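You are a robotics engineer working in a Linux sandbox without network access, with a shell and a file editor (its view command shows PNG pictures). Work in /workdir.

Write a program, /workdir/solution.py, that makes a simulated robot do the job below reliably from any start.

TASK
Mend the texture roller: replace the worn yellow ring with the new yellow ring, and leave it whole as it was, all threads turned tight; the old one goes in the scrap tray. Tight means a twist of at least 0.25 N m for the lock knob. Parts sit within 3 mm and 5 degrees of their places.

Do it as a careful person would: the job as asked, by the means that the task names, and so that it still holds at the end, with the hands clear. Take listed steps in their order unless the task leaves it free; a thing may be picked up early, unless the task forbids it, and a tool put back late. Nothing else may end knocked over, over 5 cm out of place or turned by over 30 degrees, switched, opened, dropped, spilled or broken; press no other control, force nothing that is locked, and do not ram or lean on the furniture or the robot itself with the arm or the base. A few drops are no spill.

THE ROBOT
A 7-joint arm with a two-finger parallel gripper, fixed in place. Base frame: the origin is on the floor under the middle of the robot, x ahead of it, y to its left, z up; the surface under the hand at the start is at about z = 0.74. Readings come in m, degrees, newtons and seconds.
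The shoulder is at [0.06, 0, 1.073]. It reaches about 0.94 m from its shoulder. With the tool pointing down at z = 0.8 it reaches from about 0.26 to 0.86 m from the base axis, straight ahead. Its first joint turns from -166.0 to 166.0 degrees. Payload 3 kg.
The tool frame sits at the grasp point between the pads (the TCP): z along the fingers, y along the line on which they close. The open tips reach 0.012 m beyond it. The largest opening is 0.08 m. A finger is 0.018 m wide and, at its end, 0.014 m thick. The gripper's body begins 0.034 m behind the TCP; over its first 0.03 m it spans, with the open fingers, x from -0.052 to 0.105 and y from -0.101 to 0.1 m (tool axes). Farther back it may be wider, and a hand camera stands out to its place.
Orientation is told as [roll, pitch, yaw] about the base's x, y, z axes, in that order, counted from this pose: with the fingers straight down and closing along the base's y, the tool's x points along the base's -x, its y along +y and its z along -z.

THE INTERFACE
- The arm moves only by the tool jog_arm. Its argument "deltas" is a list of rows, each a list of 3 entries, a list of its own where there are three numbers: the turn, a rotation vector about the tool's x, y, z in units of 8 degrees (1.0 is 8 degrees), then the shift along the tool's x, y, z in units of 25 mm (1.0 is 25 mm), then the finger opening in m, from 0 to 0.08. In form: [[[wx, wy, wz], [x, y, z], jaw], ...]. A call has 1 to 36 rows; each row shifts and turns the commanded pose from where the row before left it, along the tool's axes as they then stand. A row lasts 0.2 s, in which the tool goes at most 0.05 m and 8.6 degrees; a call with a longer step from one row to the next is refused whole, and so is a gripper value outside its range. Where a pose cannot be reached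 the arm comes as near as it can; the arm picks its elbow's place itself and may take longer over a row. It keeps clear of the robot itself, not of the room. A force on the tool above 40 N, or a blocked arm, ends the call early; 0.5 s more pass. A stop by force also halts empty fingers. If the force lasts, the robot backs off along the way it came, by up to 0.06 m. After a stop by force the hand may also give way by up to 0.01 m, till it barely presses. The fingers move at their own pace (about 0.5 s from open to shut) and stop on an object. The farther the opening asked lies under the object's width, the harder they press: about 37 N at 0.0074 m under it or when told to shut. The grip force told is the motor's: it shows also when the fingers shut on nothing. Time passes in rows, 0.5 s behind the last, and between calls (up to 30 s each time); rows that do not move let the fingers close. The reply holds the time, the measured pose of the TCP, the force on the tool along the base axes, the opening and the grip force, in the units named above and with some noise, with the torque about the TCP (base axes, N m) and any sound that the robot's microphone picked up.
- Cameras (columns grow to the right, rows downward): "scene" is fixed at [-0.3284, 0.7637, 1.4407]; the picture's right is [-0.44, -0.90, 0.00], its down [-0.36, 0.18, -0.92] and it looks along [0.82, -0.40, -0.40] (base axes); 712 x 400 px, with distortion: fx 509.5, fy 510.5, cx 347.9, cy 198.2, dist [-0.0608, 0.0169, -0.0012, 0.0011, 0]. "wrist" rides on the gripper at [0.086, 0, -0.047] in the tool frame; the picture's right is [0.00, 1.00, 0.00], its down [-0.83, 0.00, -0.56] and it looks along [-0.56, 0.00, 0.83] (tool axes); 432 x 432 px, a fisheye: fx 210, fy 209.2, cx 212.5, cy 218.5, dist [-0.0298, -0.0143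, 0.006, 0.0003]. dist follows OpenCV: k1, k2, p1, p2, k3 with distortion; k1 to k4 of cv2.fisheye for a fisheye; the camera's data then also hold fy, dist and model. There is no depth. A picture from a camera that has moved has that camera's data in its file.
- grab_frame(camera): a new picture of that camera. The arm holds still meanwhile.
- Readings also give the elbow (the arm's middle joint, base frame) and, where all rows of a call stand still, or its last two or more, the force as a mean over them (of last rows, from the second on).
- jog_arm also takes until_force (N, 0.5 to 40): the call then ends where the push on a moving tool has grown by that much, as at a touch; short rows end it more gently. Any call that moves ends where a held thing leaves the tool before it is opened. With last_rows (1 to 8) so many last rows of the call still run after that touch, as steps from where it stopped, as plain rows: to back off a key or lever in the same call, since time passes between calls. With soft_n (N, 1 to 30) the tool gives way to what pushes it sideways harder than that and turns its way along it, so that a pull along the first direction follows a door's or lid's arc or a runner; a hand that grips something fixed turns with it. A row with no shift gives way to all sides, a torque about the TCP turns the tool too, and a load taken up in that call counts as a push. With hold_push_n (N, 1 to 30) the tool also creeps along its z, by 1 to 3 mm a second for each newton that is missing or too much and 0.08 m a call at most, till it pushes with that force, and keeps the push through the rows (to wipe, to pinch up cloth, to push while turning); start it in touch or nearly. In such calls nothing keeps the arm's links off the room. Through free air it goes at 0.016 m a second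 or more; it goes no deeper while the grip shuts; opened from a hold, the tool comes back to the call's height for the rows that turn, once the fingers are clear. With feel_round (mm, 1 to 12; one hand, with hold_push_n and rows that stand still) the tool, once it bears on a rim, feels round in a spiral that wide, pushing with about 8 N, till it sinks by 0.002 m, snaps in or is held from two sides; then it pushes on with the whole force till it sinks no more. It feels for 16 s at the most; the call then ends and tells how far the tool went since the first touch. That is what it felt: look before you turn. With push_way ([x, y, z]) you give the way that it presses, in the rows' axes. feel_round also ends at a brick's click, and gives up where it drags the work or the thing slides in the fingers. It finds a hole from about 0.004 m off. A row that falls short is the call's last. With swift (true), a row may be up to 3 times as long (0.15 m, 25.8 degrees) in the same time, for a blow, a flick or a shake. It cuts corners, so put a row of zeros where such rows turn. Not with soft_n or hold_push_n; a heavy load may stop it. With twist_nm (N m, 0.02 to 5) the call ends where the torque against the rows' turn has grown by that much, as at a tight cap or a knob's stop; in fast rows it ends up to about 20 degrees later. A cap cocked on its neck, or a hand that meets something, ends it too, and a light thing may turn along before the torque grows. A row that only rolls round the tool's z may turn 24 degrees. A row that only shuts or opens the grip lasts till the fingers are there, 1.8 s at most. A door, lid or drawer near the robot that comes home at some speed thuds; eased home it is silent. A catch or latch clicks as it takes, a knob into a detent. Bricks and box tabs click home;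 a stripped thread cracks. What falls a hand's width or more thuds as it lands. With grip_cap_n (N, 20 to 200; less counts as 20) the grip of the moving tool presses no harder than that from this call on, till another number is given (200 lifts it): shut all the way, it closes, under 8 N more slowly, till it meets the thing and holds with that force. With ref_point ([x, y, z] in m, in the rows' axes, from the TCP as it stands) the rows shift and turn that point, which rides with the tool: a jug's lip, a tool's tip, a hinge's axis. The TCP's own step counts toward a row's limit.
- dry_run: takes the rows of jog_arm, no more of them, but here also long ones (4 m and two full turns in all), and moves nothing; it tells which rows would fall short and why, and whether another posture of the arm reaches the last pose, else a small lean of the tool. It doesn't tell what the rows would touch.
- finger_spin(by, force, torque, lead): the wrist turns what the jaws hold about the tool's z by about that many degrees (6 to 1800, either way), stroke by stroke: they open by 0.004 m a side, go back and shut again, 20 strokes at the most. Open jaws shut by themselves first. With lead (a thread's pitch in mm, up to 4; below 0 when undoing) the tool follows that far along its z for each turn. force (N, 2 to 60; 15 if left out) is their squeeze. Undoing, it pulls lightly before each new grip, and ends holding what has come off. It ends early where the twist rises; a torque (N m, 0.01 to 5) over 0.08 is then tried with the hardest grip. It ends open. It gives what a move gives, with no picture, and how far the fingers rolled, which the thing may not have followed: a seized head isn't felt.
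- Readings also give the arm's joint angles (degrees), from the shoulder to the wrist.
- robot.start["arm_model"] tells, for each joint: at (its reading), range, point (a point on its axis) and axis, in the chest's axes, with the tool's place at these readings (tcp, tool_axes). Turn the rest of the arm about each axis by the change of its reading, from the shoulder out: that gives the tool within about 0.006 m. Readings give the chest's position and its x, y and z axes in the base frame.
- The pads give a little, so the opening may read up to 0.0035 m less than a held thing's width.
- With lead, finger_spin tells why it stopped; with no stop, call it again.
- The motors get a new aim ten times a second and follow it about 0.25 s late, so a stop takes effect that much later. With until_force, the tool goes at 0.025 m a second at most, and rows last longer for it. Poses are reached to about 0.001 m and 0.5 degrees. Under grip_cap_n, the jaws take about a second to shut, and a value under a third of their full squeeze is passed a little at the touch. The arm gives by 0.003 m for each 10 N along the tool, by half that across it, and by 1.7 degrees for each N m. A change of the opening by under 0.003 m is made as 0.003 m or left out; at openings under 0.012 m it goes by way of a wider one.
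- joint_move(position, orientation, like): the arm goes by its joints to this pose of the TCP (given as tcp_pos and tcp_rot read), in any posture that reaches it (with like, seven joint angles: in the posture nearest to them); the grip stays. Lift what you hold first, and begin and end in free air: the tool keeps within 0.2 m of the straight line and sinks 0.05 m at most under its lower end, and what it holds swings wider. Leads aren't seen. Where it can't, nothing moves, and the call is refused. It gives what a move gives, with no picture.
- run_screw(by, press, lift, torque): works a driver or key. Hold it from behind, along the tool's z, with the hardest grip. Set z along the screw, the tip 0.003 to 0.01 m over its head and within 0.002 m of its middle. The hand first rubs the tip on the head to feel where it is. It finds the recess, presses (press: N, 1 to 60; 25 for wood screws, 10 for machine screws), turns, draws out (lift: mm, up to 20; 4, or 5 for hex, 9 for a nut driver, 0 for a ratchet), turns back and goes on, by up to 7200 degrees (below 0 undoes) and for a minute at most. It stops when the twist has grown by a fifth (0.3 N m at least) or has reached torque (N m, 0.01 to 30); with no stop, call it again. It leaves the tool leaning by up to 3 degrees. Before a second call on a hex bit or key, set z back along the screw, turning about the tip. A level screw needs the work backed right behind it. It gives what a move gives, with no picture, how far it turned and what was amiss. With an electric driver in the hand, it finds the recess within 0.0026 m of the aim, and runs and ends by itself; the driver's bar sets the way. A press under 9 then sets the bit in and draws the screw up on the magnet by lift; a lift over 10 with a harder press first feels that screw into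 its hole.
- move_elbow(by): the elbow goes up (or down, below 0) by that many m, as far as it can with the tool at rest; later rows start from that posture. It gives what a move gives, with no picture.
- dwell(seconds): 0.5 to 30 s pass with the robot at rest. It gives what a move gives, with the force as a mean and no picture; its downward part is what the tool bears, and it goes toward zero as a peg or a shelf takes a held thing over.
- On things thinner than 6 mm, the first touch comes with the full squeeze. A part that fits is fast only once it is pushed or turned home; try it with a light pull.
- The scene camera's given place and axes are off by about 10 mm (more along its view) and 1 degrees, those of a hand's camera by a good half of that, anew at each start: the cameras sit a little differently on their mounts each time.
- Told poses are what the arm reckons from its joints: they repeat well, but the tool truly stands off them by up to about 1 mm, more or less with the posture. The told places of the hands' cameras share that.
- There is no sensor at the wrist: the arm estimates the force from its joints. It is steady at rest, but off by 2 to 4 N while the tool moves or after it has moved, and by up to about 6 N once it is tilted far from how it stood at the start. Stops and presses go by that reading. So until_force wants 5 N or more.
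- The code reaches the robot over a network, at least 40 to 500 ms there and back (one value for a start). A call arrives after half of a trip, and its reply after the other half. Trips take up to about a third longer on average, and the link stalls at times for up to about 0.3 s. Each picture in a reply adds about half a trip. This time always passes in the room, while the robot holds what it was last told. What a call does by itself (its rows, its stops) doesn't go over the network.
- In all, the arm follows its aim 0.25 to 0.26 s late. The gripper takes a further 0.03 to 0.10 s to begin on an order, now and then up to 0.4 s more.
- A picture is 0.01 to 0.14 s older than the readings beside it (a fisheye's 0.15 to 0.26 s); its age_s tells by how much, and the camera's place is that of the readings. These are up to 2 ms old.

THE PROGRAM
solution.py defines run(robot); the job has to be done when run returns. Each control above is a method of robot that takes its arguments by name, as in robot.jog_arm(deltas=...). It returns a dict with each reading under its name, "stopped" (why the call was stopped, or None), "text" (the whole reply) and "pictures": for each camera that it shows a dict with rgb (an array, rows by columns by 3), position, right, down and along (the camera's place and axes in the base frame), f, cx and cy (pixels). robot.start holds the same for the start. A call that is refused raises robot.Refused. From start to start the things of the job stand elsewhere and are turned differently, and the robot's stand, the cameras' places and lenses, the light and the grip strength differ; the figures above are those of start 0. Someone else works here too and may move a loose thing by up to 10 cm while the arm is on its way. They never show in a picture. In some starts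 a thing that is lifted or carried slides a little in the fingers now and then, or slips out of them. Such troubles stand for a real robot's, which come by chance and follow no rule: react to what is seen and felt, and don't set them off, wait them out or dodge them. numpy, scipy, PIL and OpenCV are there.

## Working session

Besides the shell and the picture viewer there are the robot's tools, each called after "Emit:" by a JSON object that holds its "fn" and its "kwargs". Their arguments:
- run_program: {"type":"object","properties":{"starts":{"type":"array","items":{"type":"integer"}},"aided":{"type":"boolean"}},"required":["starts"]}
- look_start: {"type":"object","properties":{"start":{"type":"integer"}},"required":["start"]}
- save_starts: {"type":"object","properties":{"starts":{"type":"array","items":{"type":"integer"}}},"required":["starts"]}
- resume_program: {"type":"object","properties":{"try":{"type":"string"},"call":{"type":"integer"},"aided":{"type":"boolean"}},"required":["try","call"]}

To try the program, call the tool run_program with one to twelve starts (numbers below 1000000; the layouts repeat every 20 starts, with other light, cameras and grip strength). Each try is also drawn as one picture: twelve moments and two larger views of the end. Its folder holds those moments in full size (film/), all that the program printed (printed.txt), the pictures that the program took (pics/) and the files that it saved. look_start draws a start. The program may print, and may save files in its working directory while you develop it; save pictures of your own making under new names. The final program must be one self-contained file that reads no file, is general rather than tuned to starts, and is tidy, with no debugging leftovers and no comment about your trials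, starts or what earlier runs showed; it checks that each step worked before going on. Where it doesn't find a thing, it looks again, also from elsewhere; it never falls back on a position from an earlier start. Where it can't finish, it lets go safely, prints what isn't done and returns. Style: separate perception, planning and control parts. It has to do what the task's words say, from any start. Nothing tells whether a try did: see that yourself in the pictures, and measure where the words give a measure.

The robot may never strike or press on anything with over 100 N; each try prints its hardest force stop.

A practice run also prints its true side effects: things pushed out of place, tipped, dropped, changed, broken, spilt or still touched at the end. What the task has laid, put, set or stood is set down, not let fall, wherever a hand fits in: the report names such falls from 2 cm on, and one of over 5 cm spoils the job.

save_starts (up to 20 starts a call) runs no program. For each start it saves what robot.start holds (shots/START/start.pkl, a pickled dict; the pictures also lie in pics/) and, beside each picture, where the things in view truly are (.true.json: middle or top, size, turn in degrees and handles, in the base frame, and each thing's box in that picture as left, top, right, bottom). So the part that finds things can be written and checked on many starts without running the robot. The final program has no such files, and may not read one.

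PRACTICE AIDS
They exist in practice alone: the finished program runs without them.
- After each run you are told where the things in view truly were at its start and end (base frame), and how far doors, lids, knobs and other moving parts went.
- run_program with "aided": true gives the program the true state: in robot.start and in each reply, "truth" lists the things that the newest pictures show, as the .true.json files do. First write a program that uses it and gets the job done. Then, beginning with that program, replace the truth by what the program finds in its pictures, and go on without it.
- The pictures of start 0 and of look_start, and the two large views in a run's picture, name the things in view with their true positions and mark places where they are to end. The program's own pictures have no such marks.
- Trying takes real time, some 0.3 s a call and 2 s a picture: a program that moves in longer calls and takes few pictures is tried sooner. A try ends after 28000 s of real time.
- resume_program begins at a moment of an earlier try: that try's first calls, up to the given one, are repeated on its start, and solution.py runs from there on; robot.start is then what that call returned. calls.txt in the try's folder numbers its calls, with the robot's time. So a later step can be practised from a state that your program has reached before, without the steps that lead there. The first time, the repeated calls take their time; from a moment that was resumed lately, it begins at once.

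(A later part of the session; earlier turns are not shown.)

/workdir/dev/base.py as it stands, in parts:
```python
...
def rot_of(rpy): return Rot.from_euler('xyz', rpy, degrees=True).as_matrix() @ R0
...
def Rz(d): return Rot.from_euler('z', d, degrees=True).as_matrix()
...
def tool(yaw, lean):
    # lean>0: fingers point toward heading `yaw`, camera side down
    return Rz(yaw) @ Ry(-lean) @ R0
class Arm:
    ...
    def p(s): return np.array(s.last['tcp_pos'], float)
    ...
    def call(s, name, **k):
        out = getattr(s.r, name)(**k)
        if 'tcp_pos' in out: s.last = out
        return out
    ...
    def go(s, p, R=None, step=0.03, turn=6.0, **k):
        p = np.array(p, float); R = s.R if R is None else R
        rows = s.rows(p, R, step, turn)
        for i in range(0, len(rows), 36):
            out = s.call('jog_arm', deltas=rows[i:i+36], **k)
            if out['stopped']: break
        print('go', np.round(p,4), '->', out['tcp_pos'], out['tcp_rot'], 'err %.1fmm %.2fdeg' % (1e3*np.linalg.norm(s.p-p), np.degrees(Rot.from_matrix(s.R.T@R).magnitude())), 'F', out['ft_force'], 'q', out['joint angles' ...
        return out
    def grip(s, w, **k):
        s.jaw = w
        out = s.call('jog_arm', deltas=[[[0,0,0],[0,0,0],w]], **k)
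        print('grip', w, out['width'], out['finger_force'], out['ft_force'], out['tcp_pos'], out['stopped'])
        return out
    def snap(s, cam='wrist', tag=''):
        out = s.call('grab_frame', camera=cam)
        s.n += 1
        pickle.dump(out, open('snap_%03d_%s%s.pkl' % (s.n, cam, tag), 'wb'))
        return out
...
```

View /workdir/runs/002_start9/film.png

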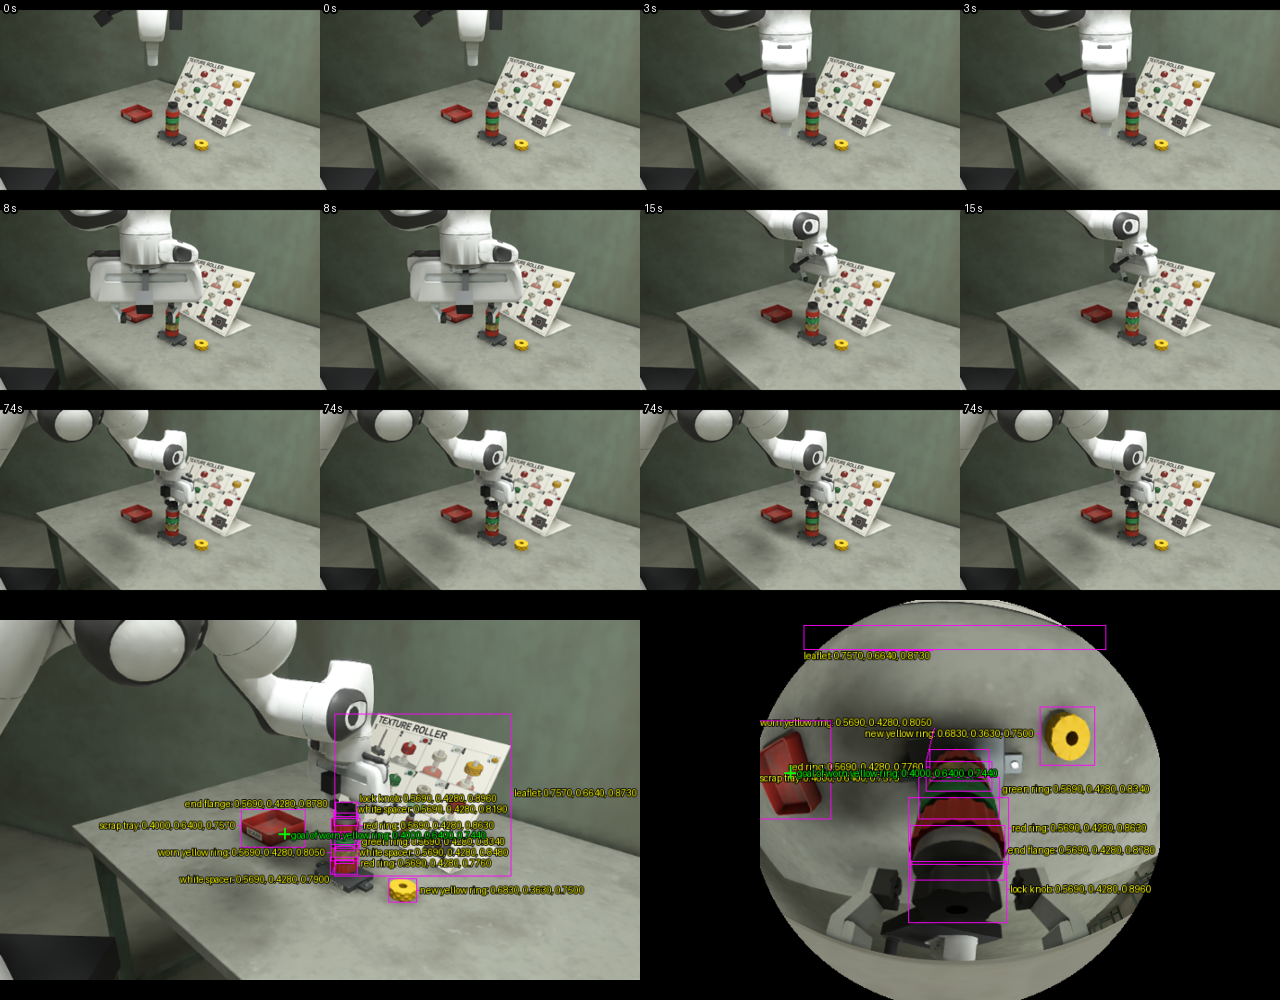

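```bash
cd /workdir; cat > dev/cam.py <<'EOF'
import numpy as np, cv2
def project(c, P):
    P=np.atleast_2d(P)-np.array(c['position'])
    x=P@np.array(c['right']); y=P@np.array(c['down']); z=P@np.array(c['along'])
    d=c['dist']
    if c['model']=='fisheye':
        r=np.hypot(x,y); t=np.arctan2(r,z); t2=t*t
        s=t*(1+t2*(d[0]+t2*(d[1]+t2*(d[2]+t2*d[3]))))/np.maximum(r,1e-12)
        u,v=x*s,y*s
    else:
        a,b=x/z,y/z; r2=a*a+b*b; k=1+r2*(d[0]+r2*(d[1]+r2*d[4]))
        u=a*k+2*d[2]*a*b+d[3]*(r2+2*a*a); v=b*k+d[2]*(r2+2*b*b)+2*d[3]*a*b
    return np.stack([c['f']*u+c['cx'],c['fy']*v+c['cy']],-1)
def rectify(c, origin, ex, ey, xr, yr, res):
    xs=np.arange(xr[0],xr[1],res); ys=np.arange(yr[0],yr[1],res)
    X,Y=np.meshgrid(xs,ys)
    P=np.array(origin)+X.reshape(-1,1)*np.array(ex)+Y.reshape(-1,1)*np.array(ey)
    uv=project(c,P).astype(np.float32).reshape(*X.shape,2)
    return cv2.remap(np.ascontiguousarray(c['rgb']),uv[...,0],uv[...,1],cv2.INTER_CUBIC)
EOF
python3 -c "
import sys; sys.path.insert(0,'dev')
from cam import *; from base import *
o=pickle.load(open('runs/002_start9/snap_001_scene.pkl','rb')); c=o['pictures']['scene']
R=rot_of(o['tcp_rot']); p=np.array(o['tcp_pos'])
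im=rectify(c,p,-R[:,0],R[:,2],(-0.14,0.10),(-0.2,0.04),0.00025)[...,::-1].copy()
for k in range(-14,11):
    x=int((k*0.01+0.14)/0.00025); cv2.line(im,(x,0),(x,960),(0,255,255) if k%5==0 else (255,100,0),1)
for k in range(-20,5):
    y=int((k*0.01+0.2)/0.00025); cv2.line(im,(0,y),(960,y),(0,255,255) if k%5==0 else (255,100,0),1)
im2=rectify(c,p,-R[:,0],R[:,2],(-0.14,0.10),(-0.2,0.04),0.00025)[...,::-1]
im=cv2.addWeighted(im,0.4,np.ascontiguousarray(im2),0.6,0)
o=pickle.load(open('runs/002_start9/snap_002_scene.pkl','rb')); c=o['pictures']['scene']
R=rot_of(o['tcp_rot']); p=np.array(o['tcp_pos'])
im3=rectify(c,p,-R[:,1],R[:,2],(-0.12,0.12),(-0.2,0.04),0.00025)[...,::-1]
cv2.imwrite('view/z.png',np.hstack([im,im3]))
ims=[cv2.resize(cv2.imread(f'runs/002_start9/pics/{i:03d}_wrist.png'),None,fx=2,fy=2,interpolation=cv2.INTER_CUBIC) for i in (9,11,13,16)]
cv2.imwrite('view/z2.png',np.vstack([np.hstack(ims[:2]),np.hstack(ims[2:])]))
"

```

```text
Traceback (most recent call last):
  File "<string>", line 5, in <module>
    R=rot_of(o['tcp_rot']); p=np.array(o['tcp_pos'])
             ~^^^^^^^^^^^
KeyError: 'tcp_rot'
```

View /workdir/view/z.png

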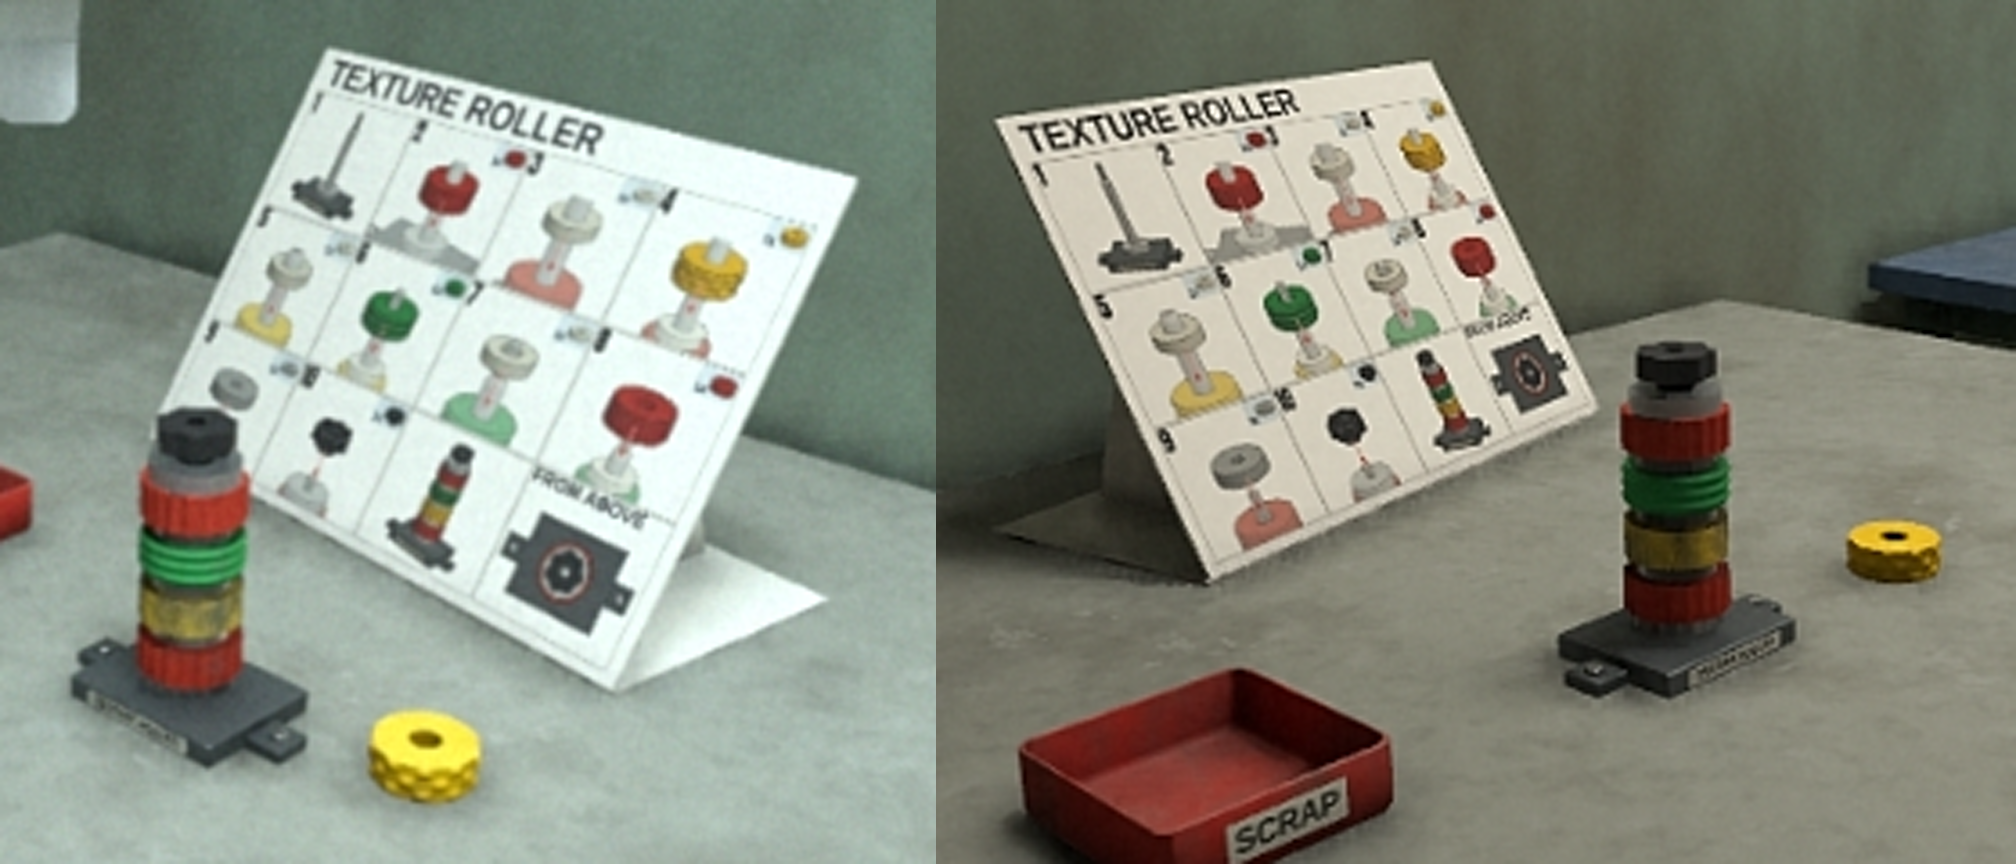

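View /workdir/view/z2.png

```text
The path /workdir/view/z2.png does not exist. Please provide a valid path.
```

```bash
cd /workdir; python3 -c "
import sys; sys.path.insert(0,'dev')
from cam import *; from base import *
o=pickle.load(open('runs/002_start9/snap_001_scene.pkl','rb')); c=o['pictures']['scene']; print(o.keys(), o['text'])
R=rot_of([0.1, 0.1, 1.6]); p=np.array([0.4903, -0.0216, 1.0599])
im=rectify(c,p,-R[:,0],R[:,2],(-0.14,0.10),(-0.2,0.04),0.00025)[...,::-1].copy()
for k in range(-14,11):
    x=int((k*0.01+0.14)/0.00025); cv2.line(im,(x,0),(x,960),(0,255,255) if k%5==0 else (255,100,0),1)
for k in range(-20,5):
    y=int((k*0.01+0.2)/0.00025); cv2.line(im,(0,y),(960,y),(0,255,255) if k%5==0 else (255,100,0),1)
im2=rectify(c,p,-R[:,0],R[:,2],(-0.14,0.10),(-0.2,0.04),0.00025)[...,::-1]
im=cv2.addWeighted(im,0.4,np.ascontiguousarray(im2),0.6,0)
o=pickle.load(open('runs/002_start9/snap_002_scene.pkl','rb')); c=o['pictures']['scene']
R=rot_of([0.1, 0.2, 91.8]); p=np.array([0.4904, -0.0216, 1.0595])
im3=rectify(c,p,-R[:,1],R[:,2],(-0.12,0.12),(-0.2,0.04),0.00025)[...,::-1]
cv2.imwrite('view/z.png',np.hstack([im,im3]))
ims=[cv2.resize(cv2.imread(f'runs/002_start9/pics/{i:03d}_wrist.png'),None,fx=1.6,fy=1.6,interpolation=cv2.INTER_CUBIC) for i in (9,11,13,16)]
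cv2.imwrite('view/z2.png',np.vstack([np.hstack(ims[:2]),np.hstack(ims[2:])]))
"

```

```text
dict_keys(['stopped', 'text', 'taken', 'truth', 'pictures']) taken
```

View /workdir/view/z.png

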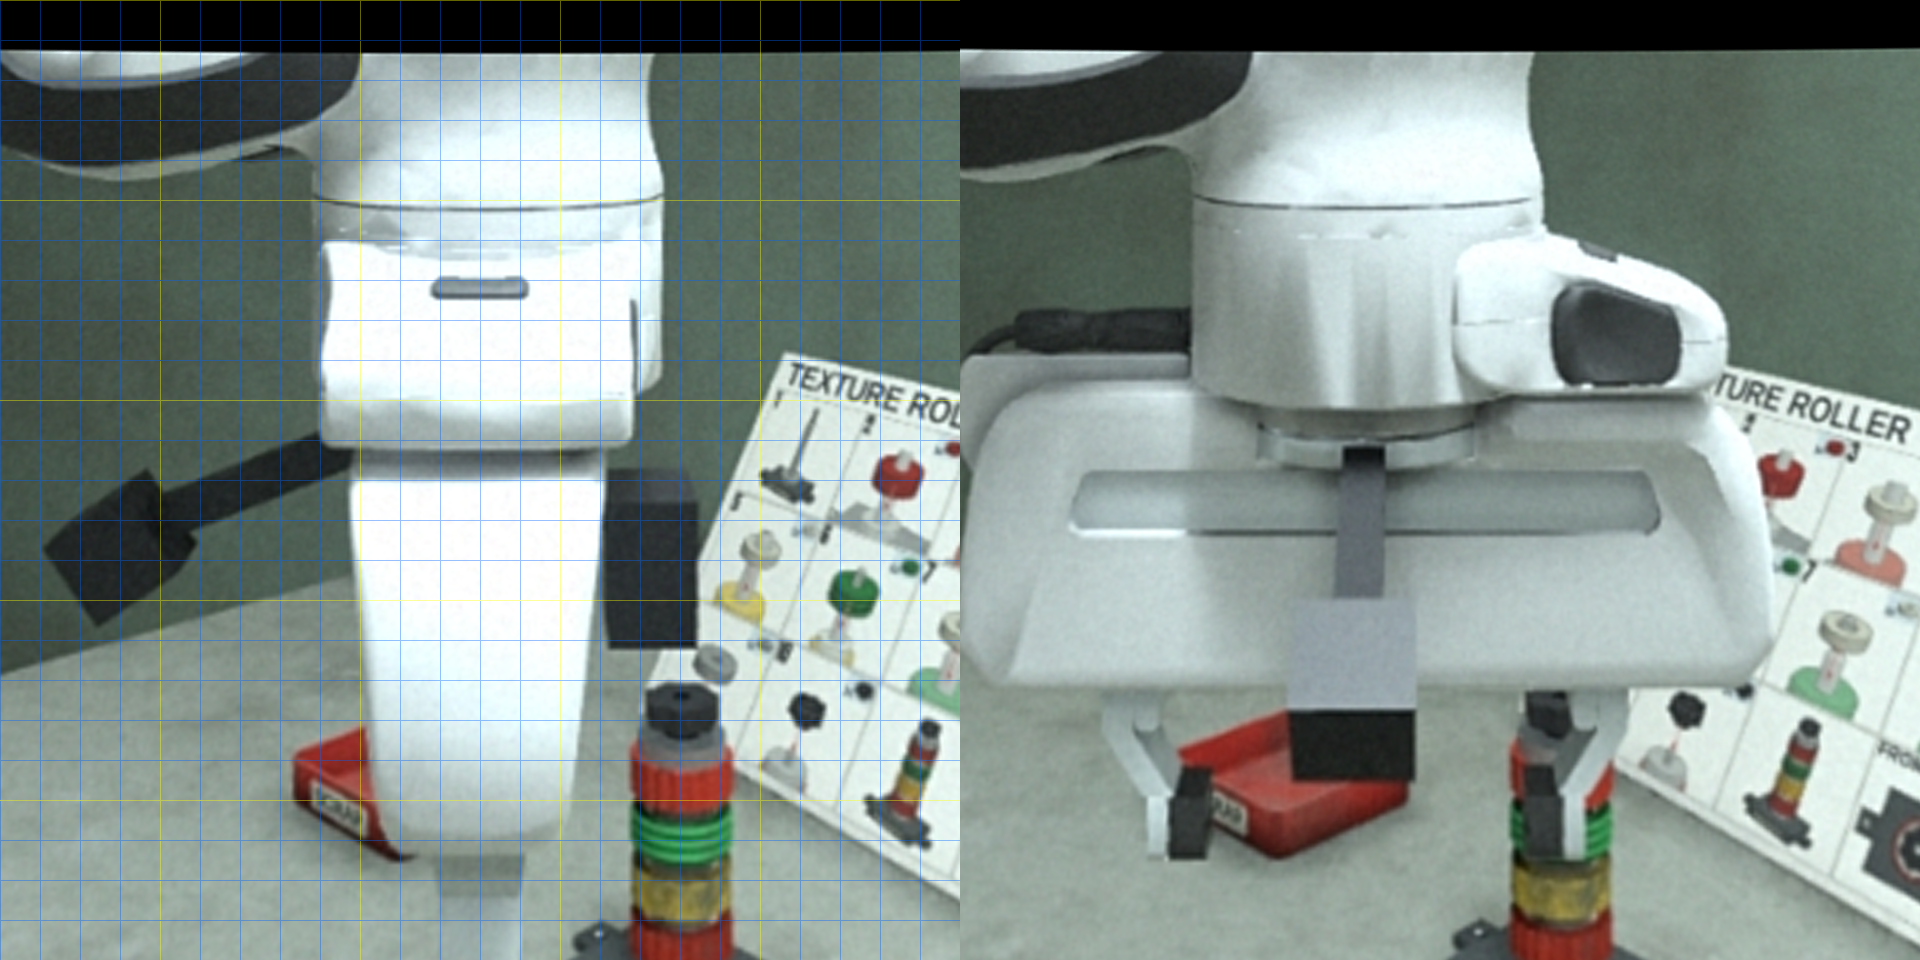

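View /workdir/view/z2.png

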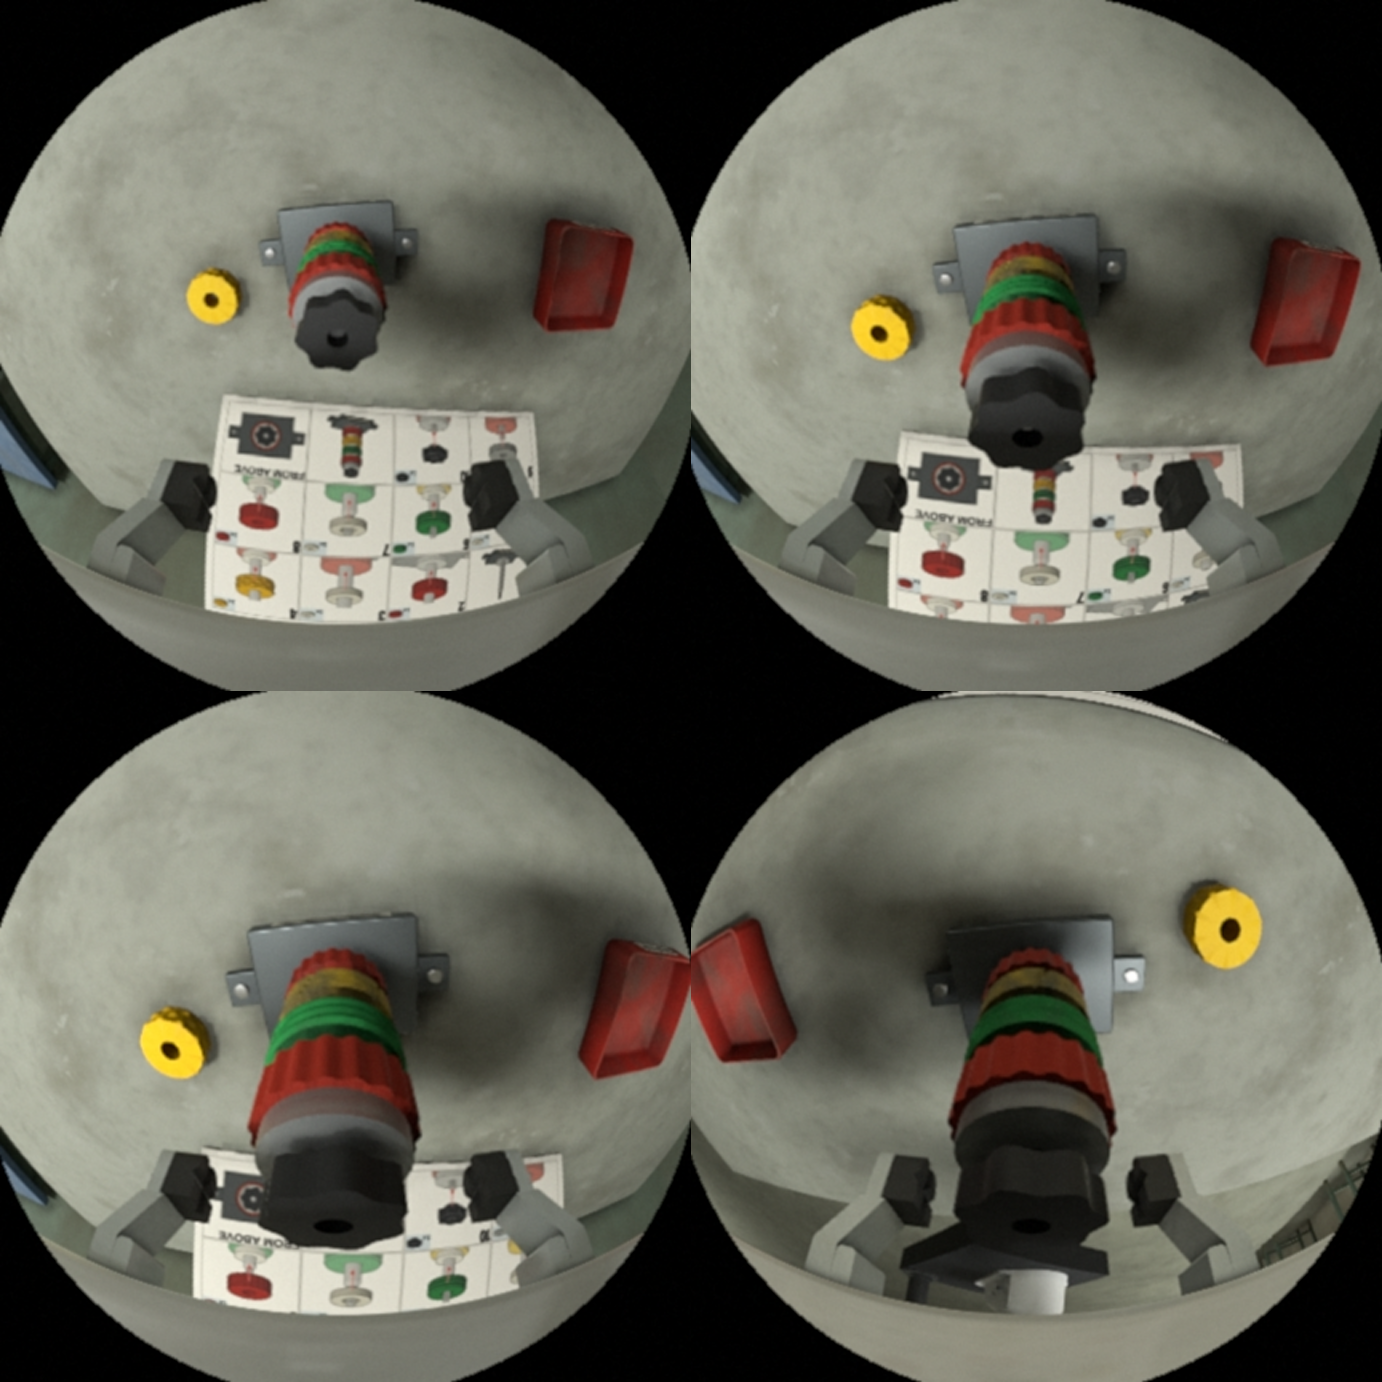

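```bash
cd /workdir; sed -i "s/        s.n += 1/        s.n += 1; out = dict(out); out['state'] = {k: v for k, v in s.last.items() if k != 'pictures'}/" dev/base.py; cat dev/base.py > solution.py; cat >> solution.py <<'EOF'
def short(o):
    return '; '.join(l for l in o['text'].split('\n') if not l.startswith(('chest','elbow','joint')))
def show(o, *names):
    print([(t['name'], t.get('centre'), t['yaw'], t.get('tilt')) for t in o['truth'] if t['name'] in names])
def run(robot):
    a = Arm(robot)
    a.call('dwell', seconds=0.5)
    k = np.array([0.569, 0.428, 0.893])
    yaw = 40
    u = Rz(yaw) @ [1,0,0]; v = Rz(yaw) @ [0,1,0]
    for i in range(4):
        o = a.call('finger_spin', by=-1800, lead=-1.5, force=20); print(short(o))
        show(a.snap(), 'lock knob')
        if o['finger_force'] > 3: break
    a.jaw = 0.0
    a.go(a.p + [0,0,0.03], step=0.005); show(a.snap(), 'lock knob')
    a.go(a.p + [0,0,0.0], tool(yaw,0)); show(a.snap(), 'lock knob')
    def park(spot, z):
        a.go([spot[0], spot[1], a.p[2]]); a.go([spot[0], spot[1], z+0.015]); show(a.snap(), 'lock knob', 'end flange', 'red ring')
        a.go([spot[0], spot[1], z-0.005], step=0.002, until_force=6)
        a.grip(0.08); a.go(a.p + [0,0,0.04]); show(a.snap(), 'lock knob', 'end flange', 'red ring')
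        a.go([spot[0], spot[1], 0.95])
    park(k - 0.17*u + 0.1*v, 0.753)
    a.go(k + [0,0,0.05]); a.snap()
    a.go([k[0],k[1],0.886], step=0.01); a.snap()
    a.grip(0.0, grip_cap_n=20); a.snap()
    a.go(a.p + [0,0,0.05], step=0.005); a.snap()
    park(k - 0.17*u, 0.753)
    a.go(k + [0,0,0.05]); a.snap()
    a.go([k[0],k[1],0.875], step=0.005, until_force=8); a.snap()
    a.go([k[0],k[1],0.85], step=0.002, until_force=8); a.snap()
    a.go([k[0],k[1],0.868], step=0.005); 
    a.grip(0.0, grip_cap_n=20); a.snap()
    a.go(a.p + [0,0,0.06], step=0.005); a.snap()
    park(k - 0.17*u - 0.1*v, 0.755)
    a.go(k + [0,0,0.05]); a.snap(); a.snap('scene')
    a.go(k + [0,0,0.02]); a.snap()
    a.grip(0.0)
    a.go(k + [0,0,-0.01], step=0.001, until_force=6); a.snap()
    print(short(a.call('dwell', seconds=0.5)))
    a.go(k + [0,0,0.05]); a.grip(0.08)
    a.go(k - 0.05*u + [0,0,0.03], tool(yaw, 40)); a.snap()
EOF
```

```text
(no output)
```

Emit:
{"fn": "resume_program", "kwargs": {"try": "runs/002_start9", "call": 14, "aided": true}}

```text
start 9: the program ran to its end; ended at 288 s after 65 calls; force stops 0; side effects: none; picture: runs/003_start9/film.png
truly, at the start (base frame, m): red ring middle [0.569, 0.428, 0.776], turned -45.0 degrees; white spacer middle [0.569, 0.428, 0.79], turned -45.0 degrees; new yellow ring middle [0.683, 0.363, 0.75], turned 106.0 degrees; white spacer middle [0.569, 0.428, 0.819], turned -45.0 degrees; green ring middle [0.569, 0.428, 0.834], turned -45.0 degrees; white spacer middle [0.569, 0.428, 0.848], turned -45.0 degrees; red ring middle [0.569, 0.428, 0.863], turned -45.0 degrees; end flange middle [0.569, 0.428, 0.878], turned -45.0 degrees; lock knob middle [0.569, 0.428, 0.893], turned -45.0 degrees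; worn yellow ring middle [0.569, 0.428, 0.805], turned -45.0 degrees; scrap tray top [0.4, 0.64, 0.744], turned -45.0 degrees
truly, at the end (base frame, m): red ring middle [0.569, 0.428, 0.776], turned -45.0 degrees; white spacer middle [0.569, 0.428, 0.79], turned -45.0 degrees; new yellow ring middle [0.683, 0.363, 0.75], turned 106.0 degrees; white spacer middle [0.569, 0.428, 0.819], turned -45.0 degrees; green ring middle [0.569, 0.428, 0.834], turned -45.0 degrees; white spacer middle [0.569, 0.428, 0.848], turned -45.0 degrees; red ring middle [0.505, 0.242, 0.75], turned -45.0 degrees; end flange middle [0.44, 0.318, 0.745], turned -45.0 degrees; lock knob middle [0.375, 0.396, 0.75], turned 29.0 degrees; worn yellow ring middle [0.569, 0.428, 0.805], turned -45.0 degrees; scrap tray top [0.4, 0.64, 0.744], turned -45.0 degrees; leaflet middle [0.757, 0.664, 0.873], turned -55.0 degrees; scrap tray middle [0.4, 0.64, 0.757], turned -45.0 degrees
8, 0.769] [-0.5, 0.4, -74.3] err 1.5mm 0.10deg F [0.4, 0.4, -1.7] q [-48.6, 81.8, 74.2, 127.2, -92.3, 72.3, -208.0] None
[('red ring', [0.569, 0.428, 0.776], -45.0, 0), ('red ring', [0.502, 0.241, 0.764], -45.0, 0), ('end flange', [0.44, 0.318, 0.745], -45.0, 0), ('lock knob', [0.375, 0.396, 0.75], 29.0, 0)]
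go [0.5031 0.2421 0.75  ] -> [0.5037, 0.2414, 0.755] [-0.5, 0.4, -74.4] err 5.1mm 0.10deg F [-2.3, 1.4, -0.2] q [-46.9, 79.6, 71.2, 126.2, -91.8, 68.6, -207.8] stopped in row 10: the force on the tool changed by as much as was asked; the commanded pose now lies on the row's line, as far along as the tool got
grip 0.08 0.0797 0.1 [-2.1, 1.3, -0.7] [0.5037, 0.2414, 0.755] None
go [0.5037 0.2414 0.795 ] -> [0.5028, 0.2417, 0.7944] [-0.5, 0.4, -74.4] err 1.1mm 0.00deg F [-0.6, 2.0, -2.0] q [-48.8, 77.3, 75.9, 128.1, -87.7, 71.1, -208.4] None
[('red ring', [0.569, 0.428, 0.776], -45.0, 0), ('red ring', [0.505, 0.242, 0.75], -45.0, 0), ('end flange', [0.44, 0.318, 0.745], -45.0, 0), ('lock knob', [0.375, 0.396, 0.75], 29.0, 0)]
go [0.5031 0.2421 0.95  ] -> [0.5033, 0.242, 0.9506] [-0.5, 0.4, -74.3] err 0.7mm 0.10deg F [0.1, 1.2, -3.2] q [-51.6, 87.5, 100.3, 127.7, -81.0, 96.4, -208.8] None
go [0.569 0.428 0.943] -> [0.5691, 0.4276, 0.9431] [-0.6, 0.4, -74.4] err 0.4mm 0.14deg F [-0.1, -0.3, -2.0] q [-16.7, 85.4, 95.7, 93.1, -84.3, 95.4, -208.7] None
go [0.569 0.428 0.913] -> [0.5688, 0.428, 0.9124] [-0.6, 0.4, -74.4] err 0.6mm 0.00deg F [-1.2, 1.3, -0.2] q [-17.1, 84.7, 91.5, 94.0, -84.0, 91.1, -208.7] None
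grip 0.0 0.0 28.4 [-1.2, 1.2, -0.3] [0.5688, 0.4279, 0.9126] None
go [0.569 0.428 0.883] -> [0.569, 0.4282, 0.9068] [-0.5, 0.4, -74.4] err 23.8mm 0.00deg F [-1.9, 1.7, 0.3] q [-17.1, 84.8, 90.9, 94.0, -84.1, 90.4, -208.7] stopped in row 9: the force on the tool changed by as much as was asked; the commanded pose now lies on the row's line, as far along as the tool got
t: 284.0; tcp_pos: [0.569, 0.4283, 0.9068]; tcp_rot: [-0.5, 0.4, -74.4]; ft_force: [-1.6, 2.1, -0.2]; mean force: [-1.67, 2.09, -0.13]; ft_torque: [-0.37, -0.04, 0.12]; width: 0.0; finger_force: 27.6
go [0.569 0.428 0.943] -> [0.5693, 0.4278, 0.9436] [-0.5, 0.5, -74.3] err 0.7mm 0.14deg F [-1.7, 0.4, -3.1] q [-16.7, 85.1, 95.5, 93.1, -84.1, 95.1, -208.8] None
grip 0.08 0.0797 0.0 [-1.8, 0.7, -3.3] [0.5692, 0.428, 0.9435] None
go [0.5307 0.3959 0.923 ] -> [0.5688, 0.4279, 0.943] [-0.5, 0.4, -74.3] err 53.6mm 118.96deg F [0.2, 0.4, -0.9] q [-16.0, 90.9, 100.1, 93.1, -89.7, 100.0, -208.5] None
```

```bash
cd /workdir; cat runs/003_start9/printed.txt | cut -c1-330 | head -60; ls runs/003_start9/ | tr '\n' ' '
```

```text
t: 150.0; tcp_pos: [0.5693, 0.4274, 0.9022]; tcp_rot: [-1.3, 0.4, -100.0]; ft_force: [-1.4, 1.2, -1.6]; mean force: [-1.35, 1.17, -1.53]; ft_torque: [-0.22, -0.19, 0.23]; width: 0.0605; finger_force: 0.0; fingers rolled: -940.0; strokes: 6
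[('lock knob', [0.569, 0.428, 0.9], 179.0, 0)]
t: 196.1; tcp_pos: [0.5692, 0.4277, 0.9101]; tcp_rot: [-0.7, 0.3, -99.9]; ft_force: [0.8, 0.5, -3.1]; ft_torque: [-0.14, 0.18, 0.19]; width: 0.039; finger_force: 18.0; fingers rolled: -540.0; strokes: 4; stopped: it has come off its thread and is still held
[('lock knob', [0.569, 0.428, 0.907], 2.0, 1)]
go [0.5692 0.4277 0.9401] -> [0.5691, 0.4278, 0.9405] [-0.7, 0.3, -99.9] err 0.4mm 0.00deg F [0.3, 1.2, -3.5] q [-3.2, 41.0, 52.4, 97.2, -35.8, 60.5, -199.3] None
[('lock knob', [0.569, 0.428, 0.937], 2.0, 1)]
go [0.5691 0.4278 0.9405] -> [0.5685, 0.4266, 0.9395] [-0.5, 0.4, -74.4] err 1.7mm 114.40deg F [0.4, 0.6, -1.4] q [-16.9, 86.5, 96.1, 93.5, -85.4, 95.8, -208.6] None
[('lock knob', [0.569, 0.427, 0.936], 28.0, 1)]
go [0.3745 0.3953 0.9395] -> [0.3759, 0.395, 0.9391] [-0.6, 0.4, -74.4] err 1.5mm 0.10deg F [-1.0, 0.9, -0.9] q [-30.2, 80.2, 96.5, 128.3, -77.7, 88.6, -187.0] None
go [0.3745 0.3953 0.768 ] -> [0.3749, 0.3945, 0.7679] [-0.5, 0.4, -74.4] err 0.9mm 0.10deg F [-1.3, -0.7, 0.0] q [-25.8, 81.6, 73.9, 127.1, -92.4, 71.8, -185.2] None
[('red ring', [0.569, 0.428, 0.776], -45.0, 0), ('red ring', [0.569, 0.428, 0.863], -45.0, 0), ('end flange', [0.569, 0.428, 0.878], -45.0, 0), ('lock knob', [0.375, 0.395, 0.765], 29.0, 1)]
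go [0.3745 0.3953 0.748 ] -> [0.3742, 0.3959, 0.7533] [-0.5, 0.4, -74.4] err 5.3mm 0.00deg F [-1.2, 0.4, 0.0] q [-24.7, 82.0, 72.0, 126.2, -93.5, 70.4, -184.9] stopped in row 10: the force on the tool changed by as much as was asked; the commanded pose now lies on the row's line, as far along as the tool got
grip 0.08 0.08 0.0 [-1.1, 0.6, -0.5] [0.3742, 0.3958, 0.7533] None
go [0.3742 0.3958 0.7933] -> [0.3741, 0.3949, 0.7934] [-0.5, 0.4, -74.4] err 0.9mm 0.00deg F [-1.8, 1.1, -2.8] q [-26.6, 79.7, 76.7, 128.2, -89.4, 72.9, -185.4] None
[('red ring', [0.569, 0.428, 0.776], -45.0, 0), ('red ring', [0.569, 0.428, 0.863], -45.0, 0), ('end flange', [0.569, 0.428, 0.878], -45.0, 0), ('lock knob', [0.375, 0.396, 0.75], 29.0, 0)]
go [0.3745 0.3953 0.95  ] -> [0.3747, 0.3952, 0.95] [-0.5, 0.4, -74.4] err 0.2mm 0.00deg F [-0.2, 1.0, -1.9] q [-31.0, 73.2, 95.8, 128.4, -72.7, 83.8, -188.3] None
go [0.569 0.428 0.943] -> [0.5695, 0.4286, 0.9426] [-0.6, 0.4, -74.3] err 0.9mm 0.14deg F [0.0, 1.3, -2.2] q [-16.4, 86.1, 96.2, 92.8, -85.0, 95.9, -208.8] None
go [0.569 0.428 0.886] -> [0.569, 0.4285, 0.8867] [-0.5, 0.4, -74.4] err 0.9mm 0.14deg F [-0.2, 0.8, 0.8] q [-17.1, 84.3, 88.0, 94.3, -83.8, 87.5, -208.7] None
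grip 0.0 0.0477 19.4 [0.1, 1.0, 0.7] [0.569, 0.4284, 0.8866] None
go [0.569  0.4284 0.9366] -> [0.5695, 0.4282, 0.9359] [-0.6, 0.4, -74.3] err 0.9mm 0.10deg F [-0.7, 0.9, -4.7] q [-16.7, 85.8, 95.2, 93.2, -84.8, 94.8, -208.8] None
go [0.4388 0.3187 0.9359] -> [0.4383, 0.3183, 0.9357] [-0.5, 0.4, -74.3] err 0.7mm 0.10deg F [-0.1, 1.8, -3.1] q [-42.6, 83.5, 97.4, 130.4, -79.7, 91.1, -197.3] None
go [0.4388 0.3187 0.768 ] -> [0.4386, 0.3192, 0.7684] [-0.5, 0.4, -74.4] err 0.6mm 0.10deg F [-0.3, 0.4, -3.3] q [-38.2, 81.4, 73.9, 128.8, -92.6, 71.8, -196.0] None
[('red ring', [0.569, 0.428, 0.776], -45.0, 0), ('red ring', [0.569, 0.428, 0.863], -45.0, 0), ('end flange', [0.439, 0.318, 0.759], -45.0, 0), ('lock knob', [0.375, 0.396, 0.75], 29.0, 0)]
go [0.4388 0.3187 0.748 ] -> [0.4394, 0.3187, 0.7538] [-0.5, 0.4, -74.4] err 5.8mm 0.00deg F [-1.1, 0.7, -0.5] q [-37.5, 81.8, 72.0, 128.0, -93.9, 70.6, -195.9] stopped in row 10: the force on the tool changed by as much as was asked; the commanded pose now lies on the row's line, as far along as the tool got
grip 0.08 0.0797 0.0 [-0.9, 0.9, -0.6] [0.4394, 0.3187, 0.7538] None
go [0.4394 0.3187 0.7938] -> [0.4385, 0.318, 0.7939] [-0.5, 0.4, -74.3] err 1.1mm 0.10deg F [0.7, 1.1, -2.9] q [-39.4, 79.4, 76.8, 130.1, -89.7, 72.9, -196.4] None
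[('red ring', [0.569, 0.428, 0.776], -45.0, 0), ('red ring', [0.569, 0.428, 0.863], -45.0, 0), ('end flange', [0.44, 0.318, 0.745], -45.0, 0), ('lock knob', [0.375, 0.396, 0.75], 29.0, 0)]
go [0.4388 0.3187 0.95  ] -> [0.4384, 0.3194, 0.9504] [-0.5, 0.5, -74.4] err 0.9mm 0.14deg F [-0.1, 1.1, -2.5] q [-43.8, 73.6, 96.6, 130.3, -72.6, 84.0, -199.1] None
go [0.569 0.428 0.943] -> [0.5691, 0.4277, 0.942] [-0.6, 0.4, -74.3] err 1.0mm 0.17deg F [-0.9, -0.2, -0.5] q [-16.8, 85.1, 95.4, 93.2, -84.1, 95.0, -208.8] None
go [0.569 0.428 0.875] -> [0.5686, 0.4284, 0.8749] [-0.5, 0.4, -74.3] err 0.6mm 0.10deg F [-1.3, -0.1, -0.5] q [-17.0, 83.3, 85.8, 94.5, -83.0, 85.3, -208.7] None
go [0.569 0.428 0.85 ] -> [0.5688, 0.4275, 0.8603] [-0.5, 0.4, -74.4] err 10.3mm 0.10deg F [-1.4, -0.1, 0.4] q [-17.0, 83.6, 84.3, 94.7, -83.5, 83.8, -208.7] stopped in row 11: the force on the tool changed by as much as was asked; the commanded pose now lies on the row's line, as far along as the tool got
go [0.569 0.428 0.868] -> [0.5689, 0.4277, 0.8675] [-0.5, 0.4, -74.4] err 0.6mm 0.00deg F [-1.5, 0.6, -2.0] q [-17.0, 83.1, 84.7, 94.7, -82.9, 84.1, -208.7] None
grip 0.0 0.055 18.5 [-1.6, 0.6, -2.0] [0.5688, 0.4278, 0.8675] None
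go [0.5688 0.4278 0.9275] -> [0.5694, 0.4273, 0.9276] [-0.5, 0.4, -74.3] err 0.8mm 0.10deg F [-0.7, 0.4, -3.2] q [-17.1, 85.2, 93.6, 93.7, -84.3, 93.2, -208.7] None
go [0.5031 0.2421 0.9276] -> [0.5028, 0.2426, 0.9286] [-0.5, 0.5, -74.3] err 1.1mm 0.10deg F [0.8, 1.5, -1.6] q [-52.2, 86.6, 97.2, 128.6, -82.2, 93.3, -208.8] None
go [0.5031 0.2421 0.77  ] -> [0.502, 0.2418, 0.769] [-0.5, 0.4, -74.3] err 1.5mm 0.10deg F [0.4, 0.4, -1.7] q [-48.6, 81.8, 74.2, 127.2, -92.3, 72.3, -208.0] None
[('red ring', [0.569, 0.428, 0.776], -45.0, 0), ('red ring', [0.502, 0.241, 0.764], -45.0, 0), ('end flange', [0.44, 0.318, 0.745], -45.0, 0), ('lock knob', [0.375, 0.396, 0.75], 29.0, 0)]
go [0.5031 0.2421 0.75  ] -> [0.5037, 0.2414, 0.755] [-0.5, 0.4, -74.4] err 5.1mm 0.10deg F [-2.3, 1.4, -0.2] q [-46.9, 79.6, 71.2, 126.2, -91.8, 68.6, -207.8] stopped in row 10: the force on the tool changed by as much as was asked; the commanded pose now lies on the row's line, as far along as the tool got
grip 0.08 0.0797 0.1 [-2.1, 1.3, -0.7] [0.5037, 0.2414, 0.755] None
go [0.5037 0.2414 0.795 ] -> [0.5028, 0.2417, 0.7944] [-0.5, 0.4, -74.4] err 1.1mm 0.00deg F [-0.6, 2.0, -2.0] q [-48.8, 77.3, 75.9, 128.1, -87.7, 71.1, -208.4] None
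[('red ring', [0.569, 0.428, 0.776], -45.0, 0), ('red ring', [0.505, 0.242, 0.75], -45.0, 0), ('end flange', [0.44, 0.318, 0.745], -45.0, 0), ('lock knob', [0.375, 0.396, 0.75], 29.0, 0)]
go [0.5031 0.2421 0.95  ] -> [0.5033, 0.242, 0.9506] [-0.5, 0.4, -74.3] err 0.7mm 0.10deg F [0.1, 1.2, -3.2] q [-51.6, 87.5, 100.3, 127.7, -81.0, 96.4, -208.8] None
go [0.569 0.428 0.943] -> [0.5691, 0.4276, 0.9431] [-0.6, 0.4, -74.4] err 0.4mm 0.14deg F [-0.1, -0.3, -2.0] q [-16.7, 85.4, 95.7, 93.1, -84.3, 95.4, -208.7] None
go [0.569 0.428 0.913] -> [0.5688, 0.428, 0.9124] [-0.6, 0.4, -74.4] err 0.6mm 0.00deg F [-1.2, 1.3, -0.2] q [-17.1, 84.7, 91.5, 94.0, -84.0, 91.1, -208.7] None
grip 0.0 0.0 28.4 [-1.2, 1.2, -0.3] [0.5688, 0.4279, 0.9126] None
go [0.569 0.428 0.883] -> [0.569, 0.4282, 0.9068] [-0.5, 0.4, -74.4] err 23.8mm 0.00deg F [-1.9, 1.7, 0.3] q [-17.1, 84.8, 90.9, 94.0, -84.1, 90.4, -208.7] stopped in row 9: the force on the tool changed by as much as was asked; the commanded pose now lies on the row's line, as far along as the tool got
t: 284.0; tcp_pos: [0.569, 0.4283, 0.9068]; tcp_rot: [-0.5, 0.4, -74.4]; ft_force: [-1.6, 2.1, -0.2]; mean force: [-1.67, 2.09, -0.13]; ft_torque: [-0.37, -0.04, 0.12]; width: 0.0; finger_force: 27.6
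go [0.569 0.428 0.943] -> [0.5693, 0.4278, 0.9436] [-0.5, 0.5, -74.3] err 0.7mm 0.14deg F [-1.7, 0.4, -3.1] q [-16.7, 85.1, 95.5, 93.1, -84.1, 95.1, -208.8] None
grip 0.08 0.0797 0.0 [-1.8, 0.7, -3.3] [0.5692, 0.428, 0.9435] None
go [0.5307 0.3959 0.923 ] -> [0.5688, 0.4279, 0.943] [-0.5, 0.4, -74.3] err 53.6mm 118.96deg F [0.2, 0.4, -0.9] q [-16.0, 90.9, 100.1, 93.1, -89.7, 100.0, -208.5] None
calls.txt film film.png pics printed.txt snap_001_wrist.pkl snap_002_wrist.pkl snap_003_wrist.pkl snap_004_wrist.pkl snap_005_wrist.pkl snap_006_wrist.pkl snap_007_wrist.pkl snap_008_wrist.pkl snap_009_wrist.pkl snap_010_wrist.pkl snap_011_wrist.pkl snap_012_wrist.pkl snap_013_wrist.pkl snap_014_wrist.pkl snap_015_wrist.pkl snap_016_wrist.pkl snap_017_wrist.pkl snap_018_wrist.pkl snap_019_wrist.pkl snap_020_wrist.pkl snap_021_scene.pkl snap_022_wrist.pkl snap_023_wrist.pkl snap_024_wrist.pkl solution.py 
```

View /workdir/runs/003_start9/film.png

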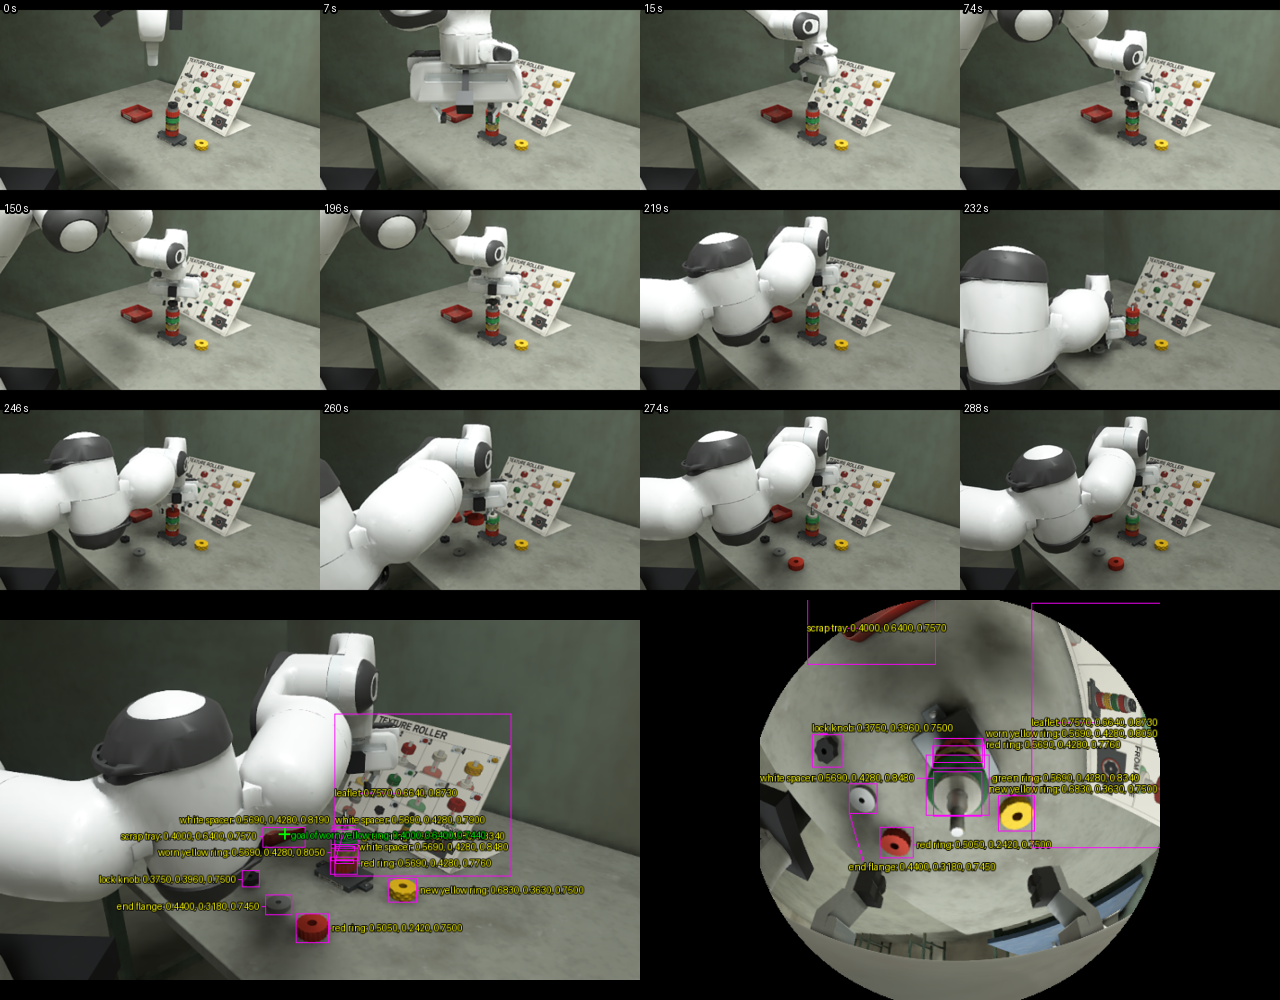

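```bash
cd /workdir; cat > dev/sheet.py <<'EOF'
import sys, cv2, numpy as np, pickle, glob
def load(f):
    if f.endswith('.pkl'):
        o=pickle.load(open(f,'rb')); return list(o['pictures'].values())[0]['rgb'][...,::-1].copy()
    return cv2.imread(f)
def sheet(files, out, cols=3, scale=1.5, crop=None):
    ims=[]
    for f in files:
        im=load(f)
        if crop: im=im[crop[1]:crop[3],crop[0]:crop[2]]
        im=cv2.resize(im,None,fx=scale,fy=scale,interpolation=cv2.INTER_CUBIC)
        if ims and im.shape!=ims[0].shape: im=cv2.resize(im,ims[0].shape[1::-1])
        cv2.putText(im,f.split('/')[-1][:22],(4,14),0,0.45,(0,255,255),1); ims.append(im)
    while len(ims)%cols: ims.append(np.zeros_like(ims[0]))
    cv2.imwrite(out,np.vstack([np.hstack(ims[i:i+cols]) for i in range(0,len(ims),cols)]))
if __name__=='__main__':
    run=sys.argv[1]; ids=[int(x) for x in sys.argv[2].split(',')]
    crop=[int(x) for x in sys.argv[5].split(',')] if len(sys.argv)>5 else None
    sheet([(glob.glob(f'{run}/snap_{i:03d}_*.pkl') or glob.glob(f'{run}/pics/{i:03d}_*.png'))[0] for i in ids],'view/z.png',int(sys.argv[3]),float(sys.argv[4]),crop)
EOF
python3 dev/sheet.py runs/003_start9 3,7,10,13,14,18,20,22 4 2.2 100,130,330,380
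```

```text
(no output)
```

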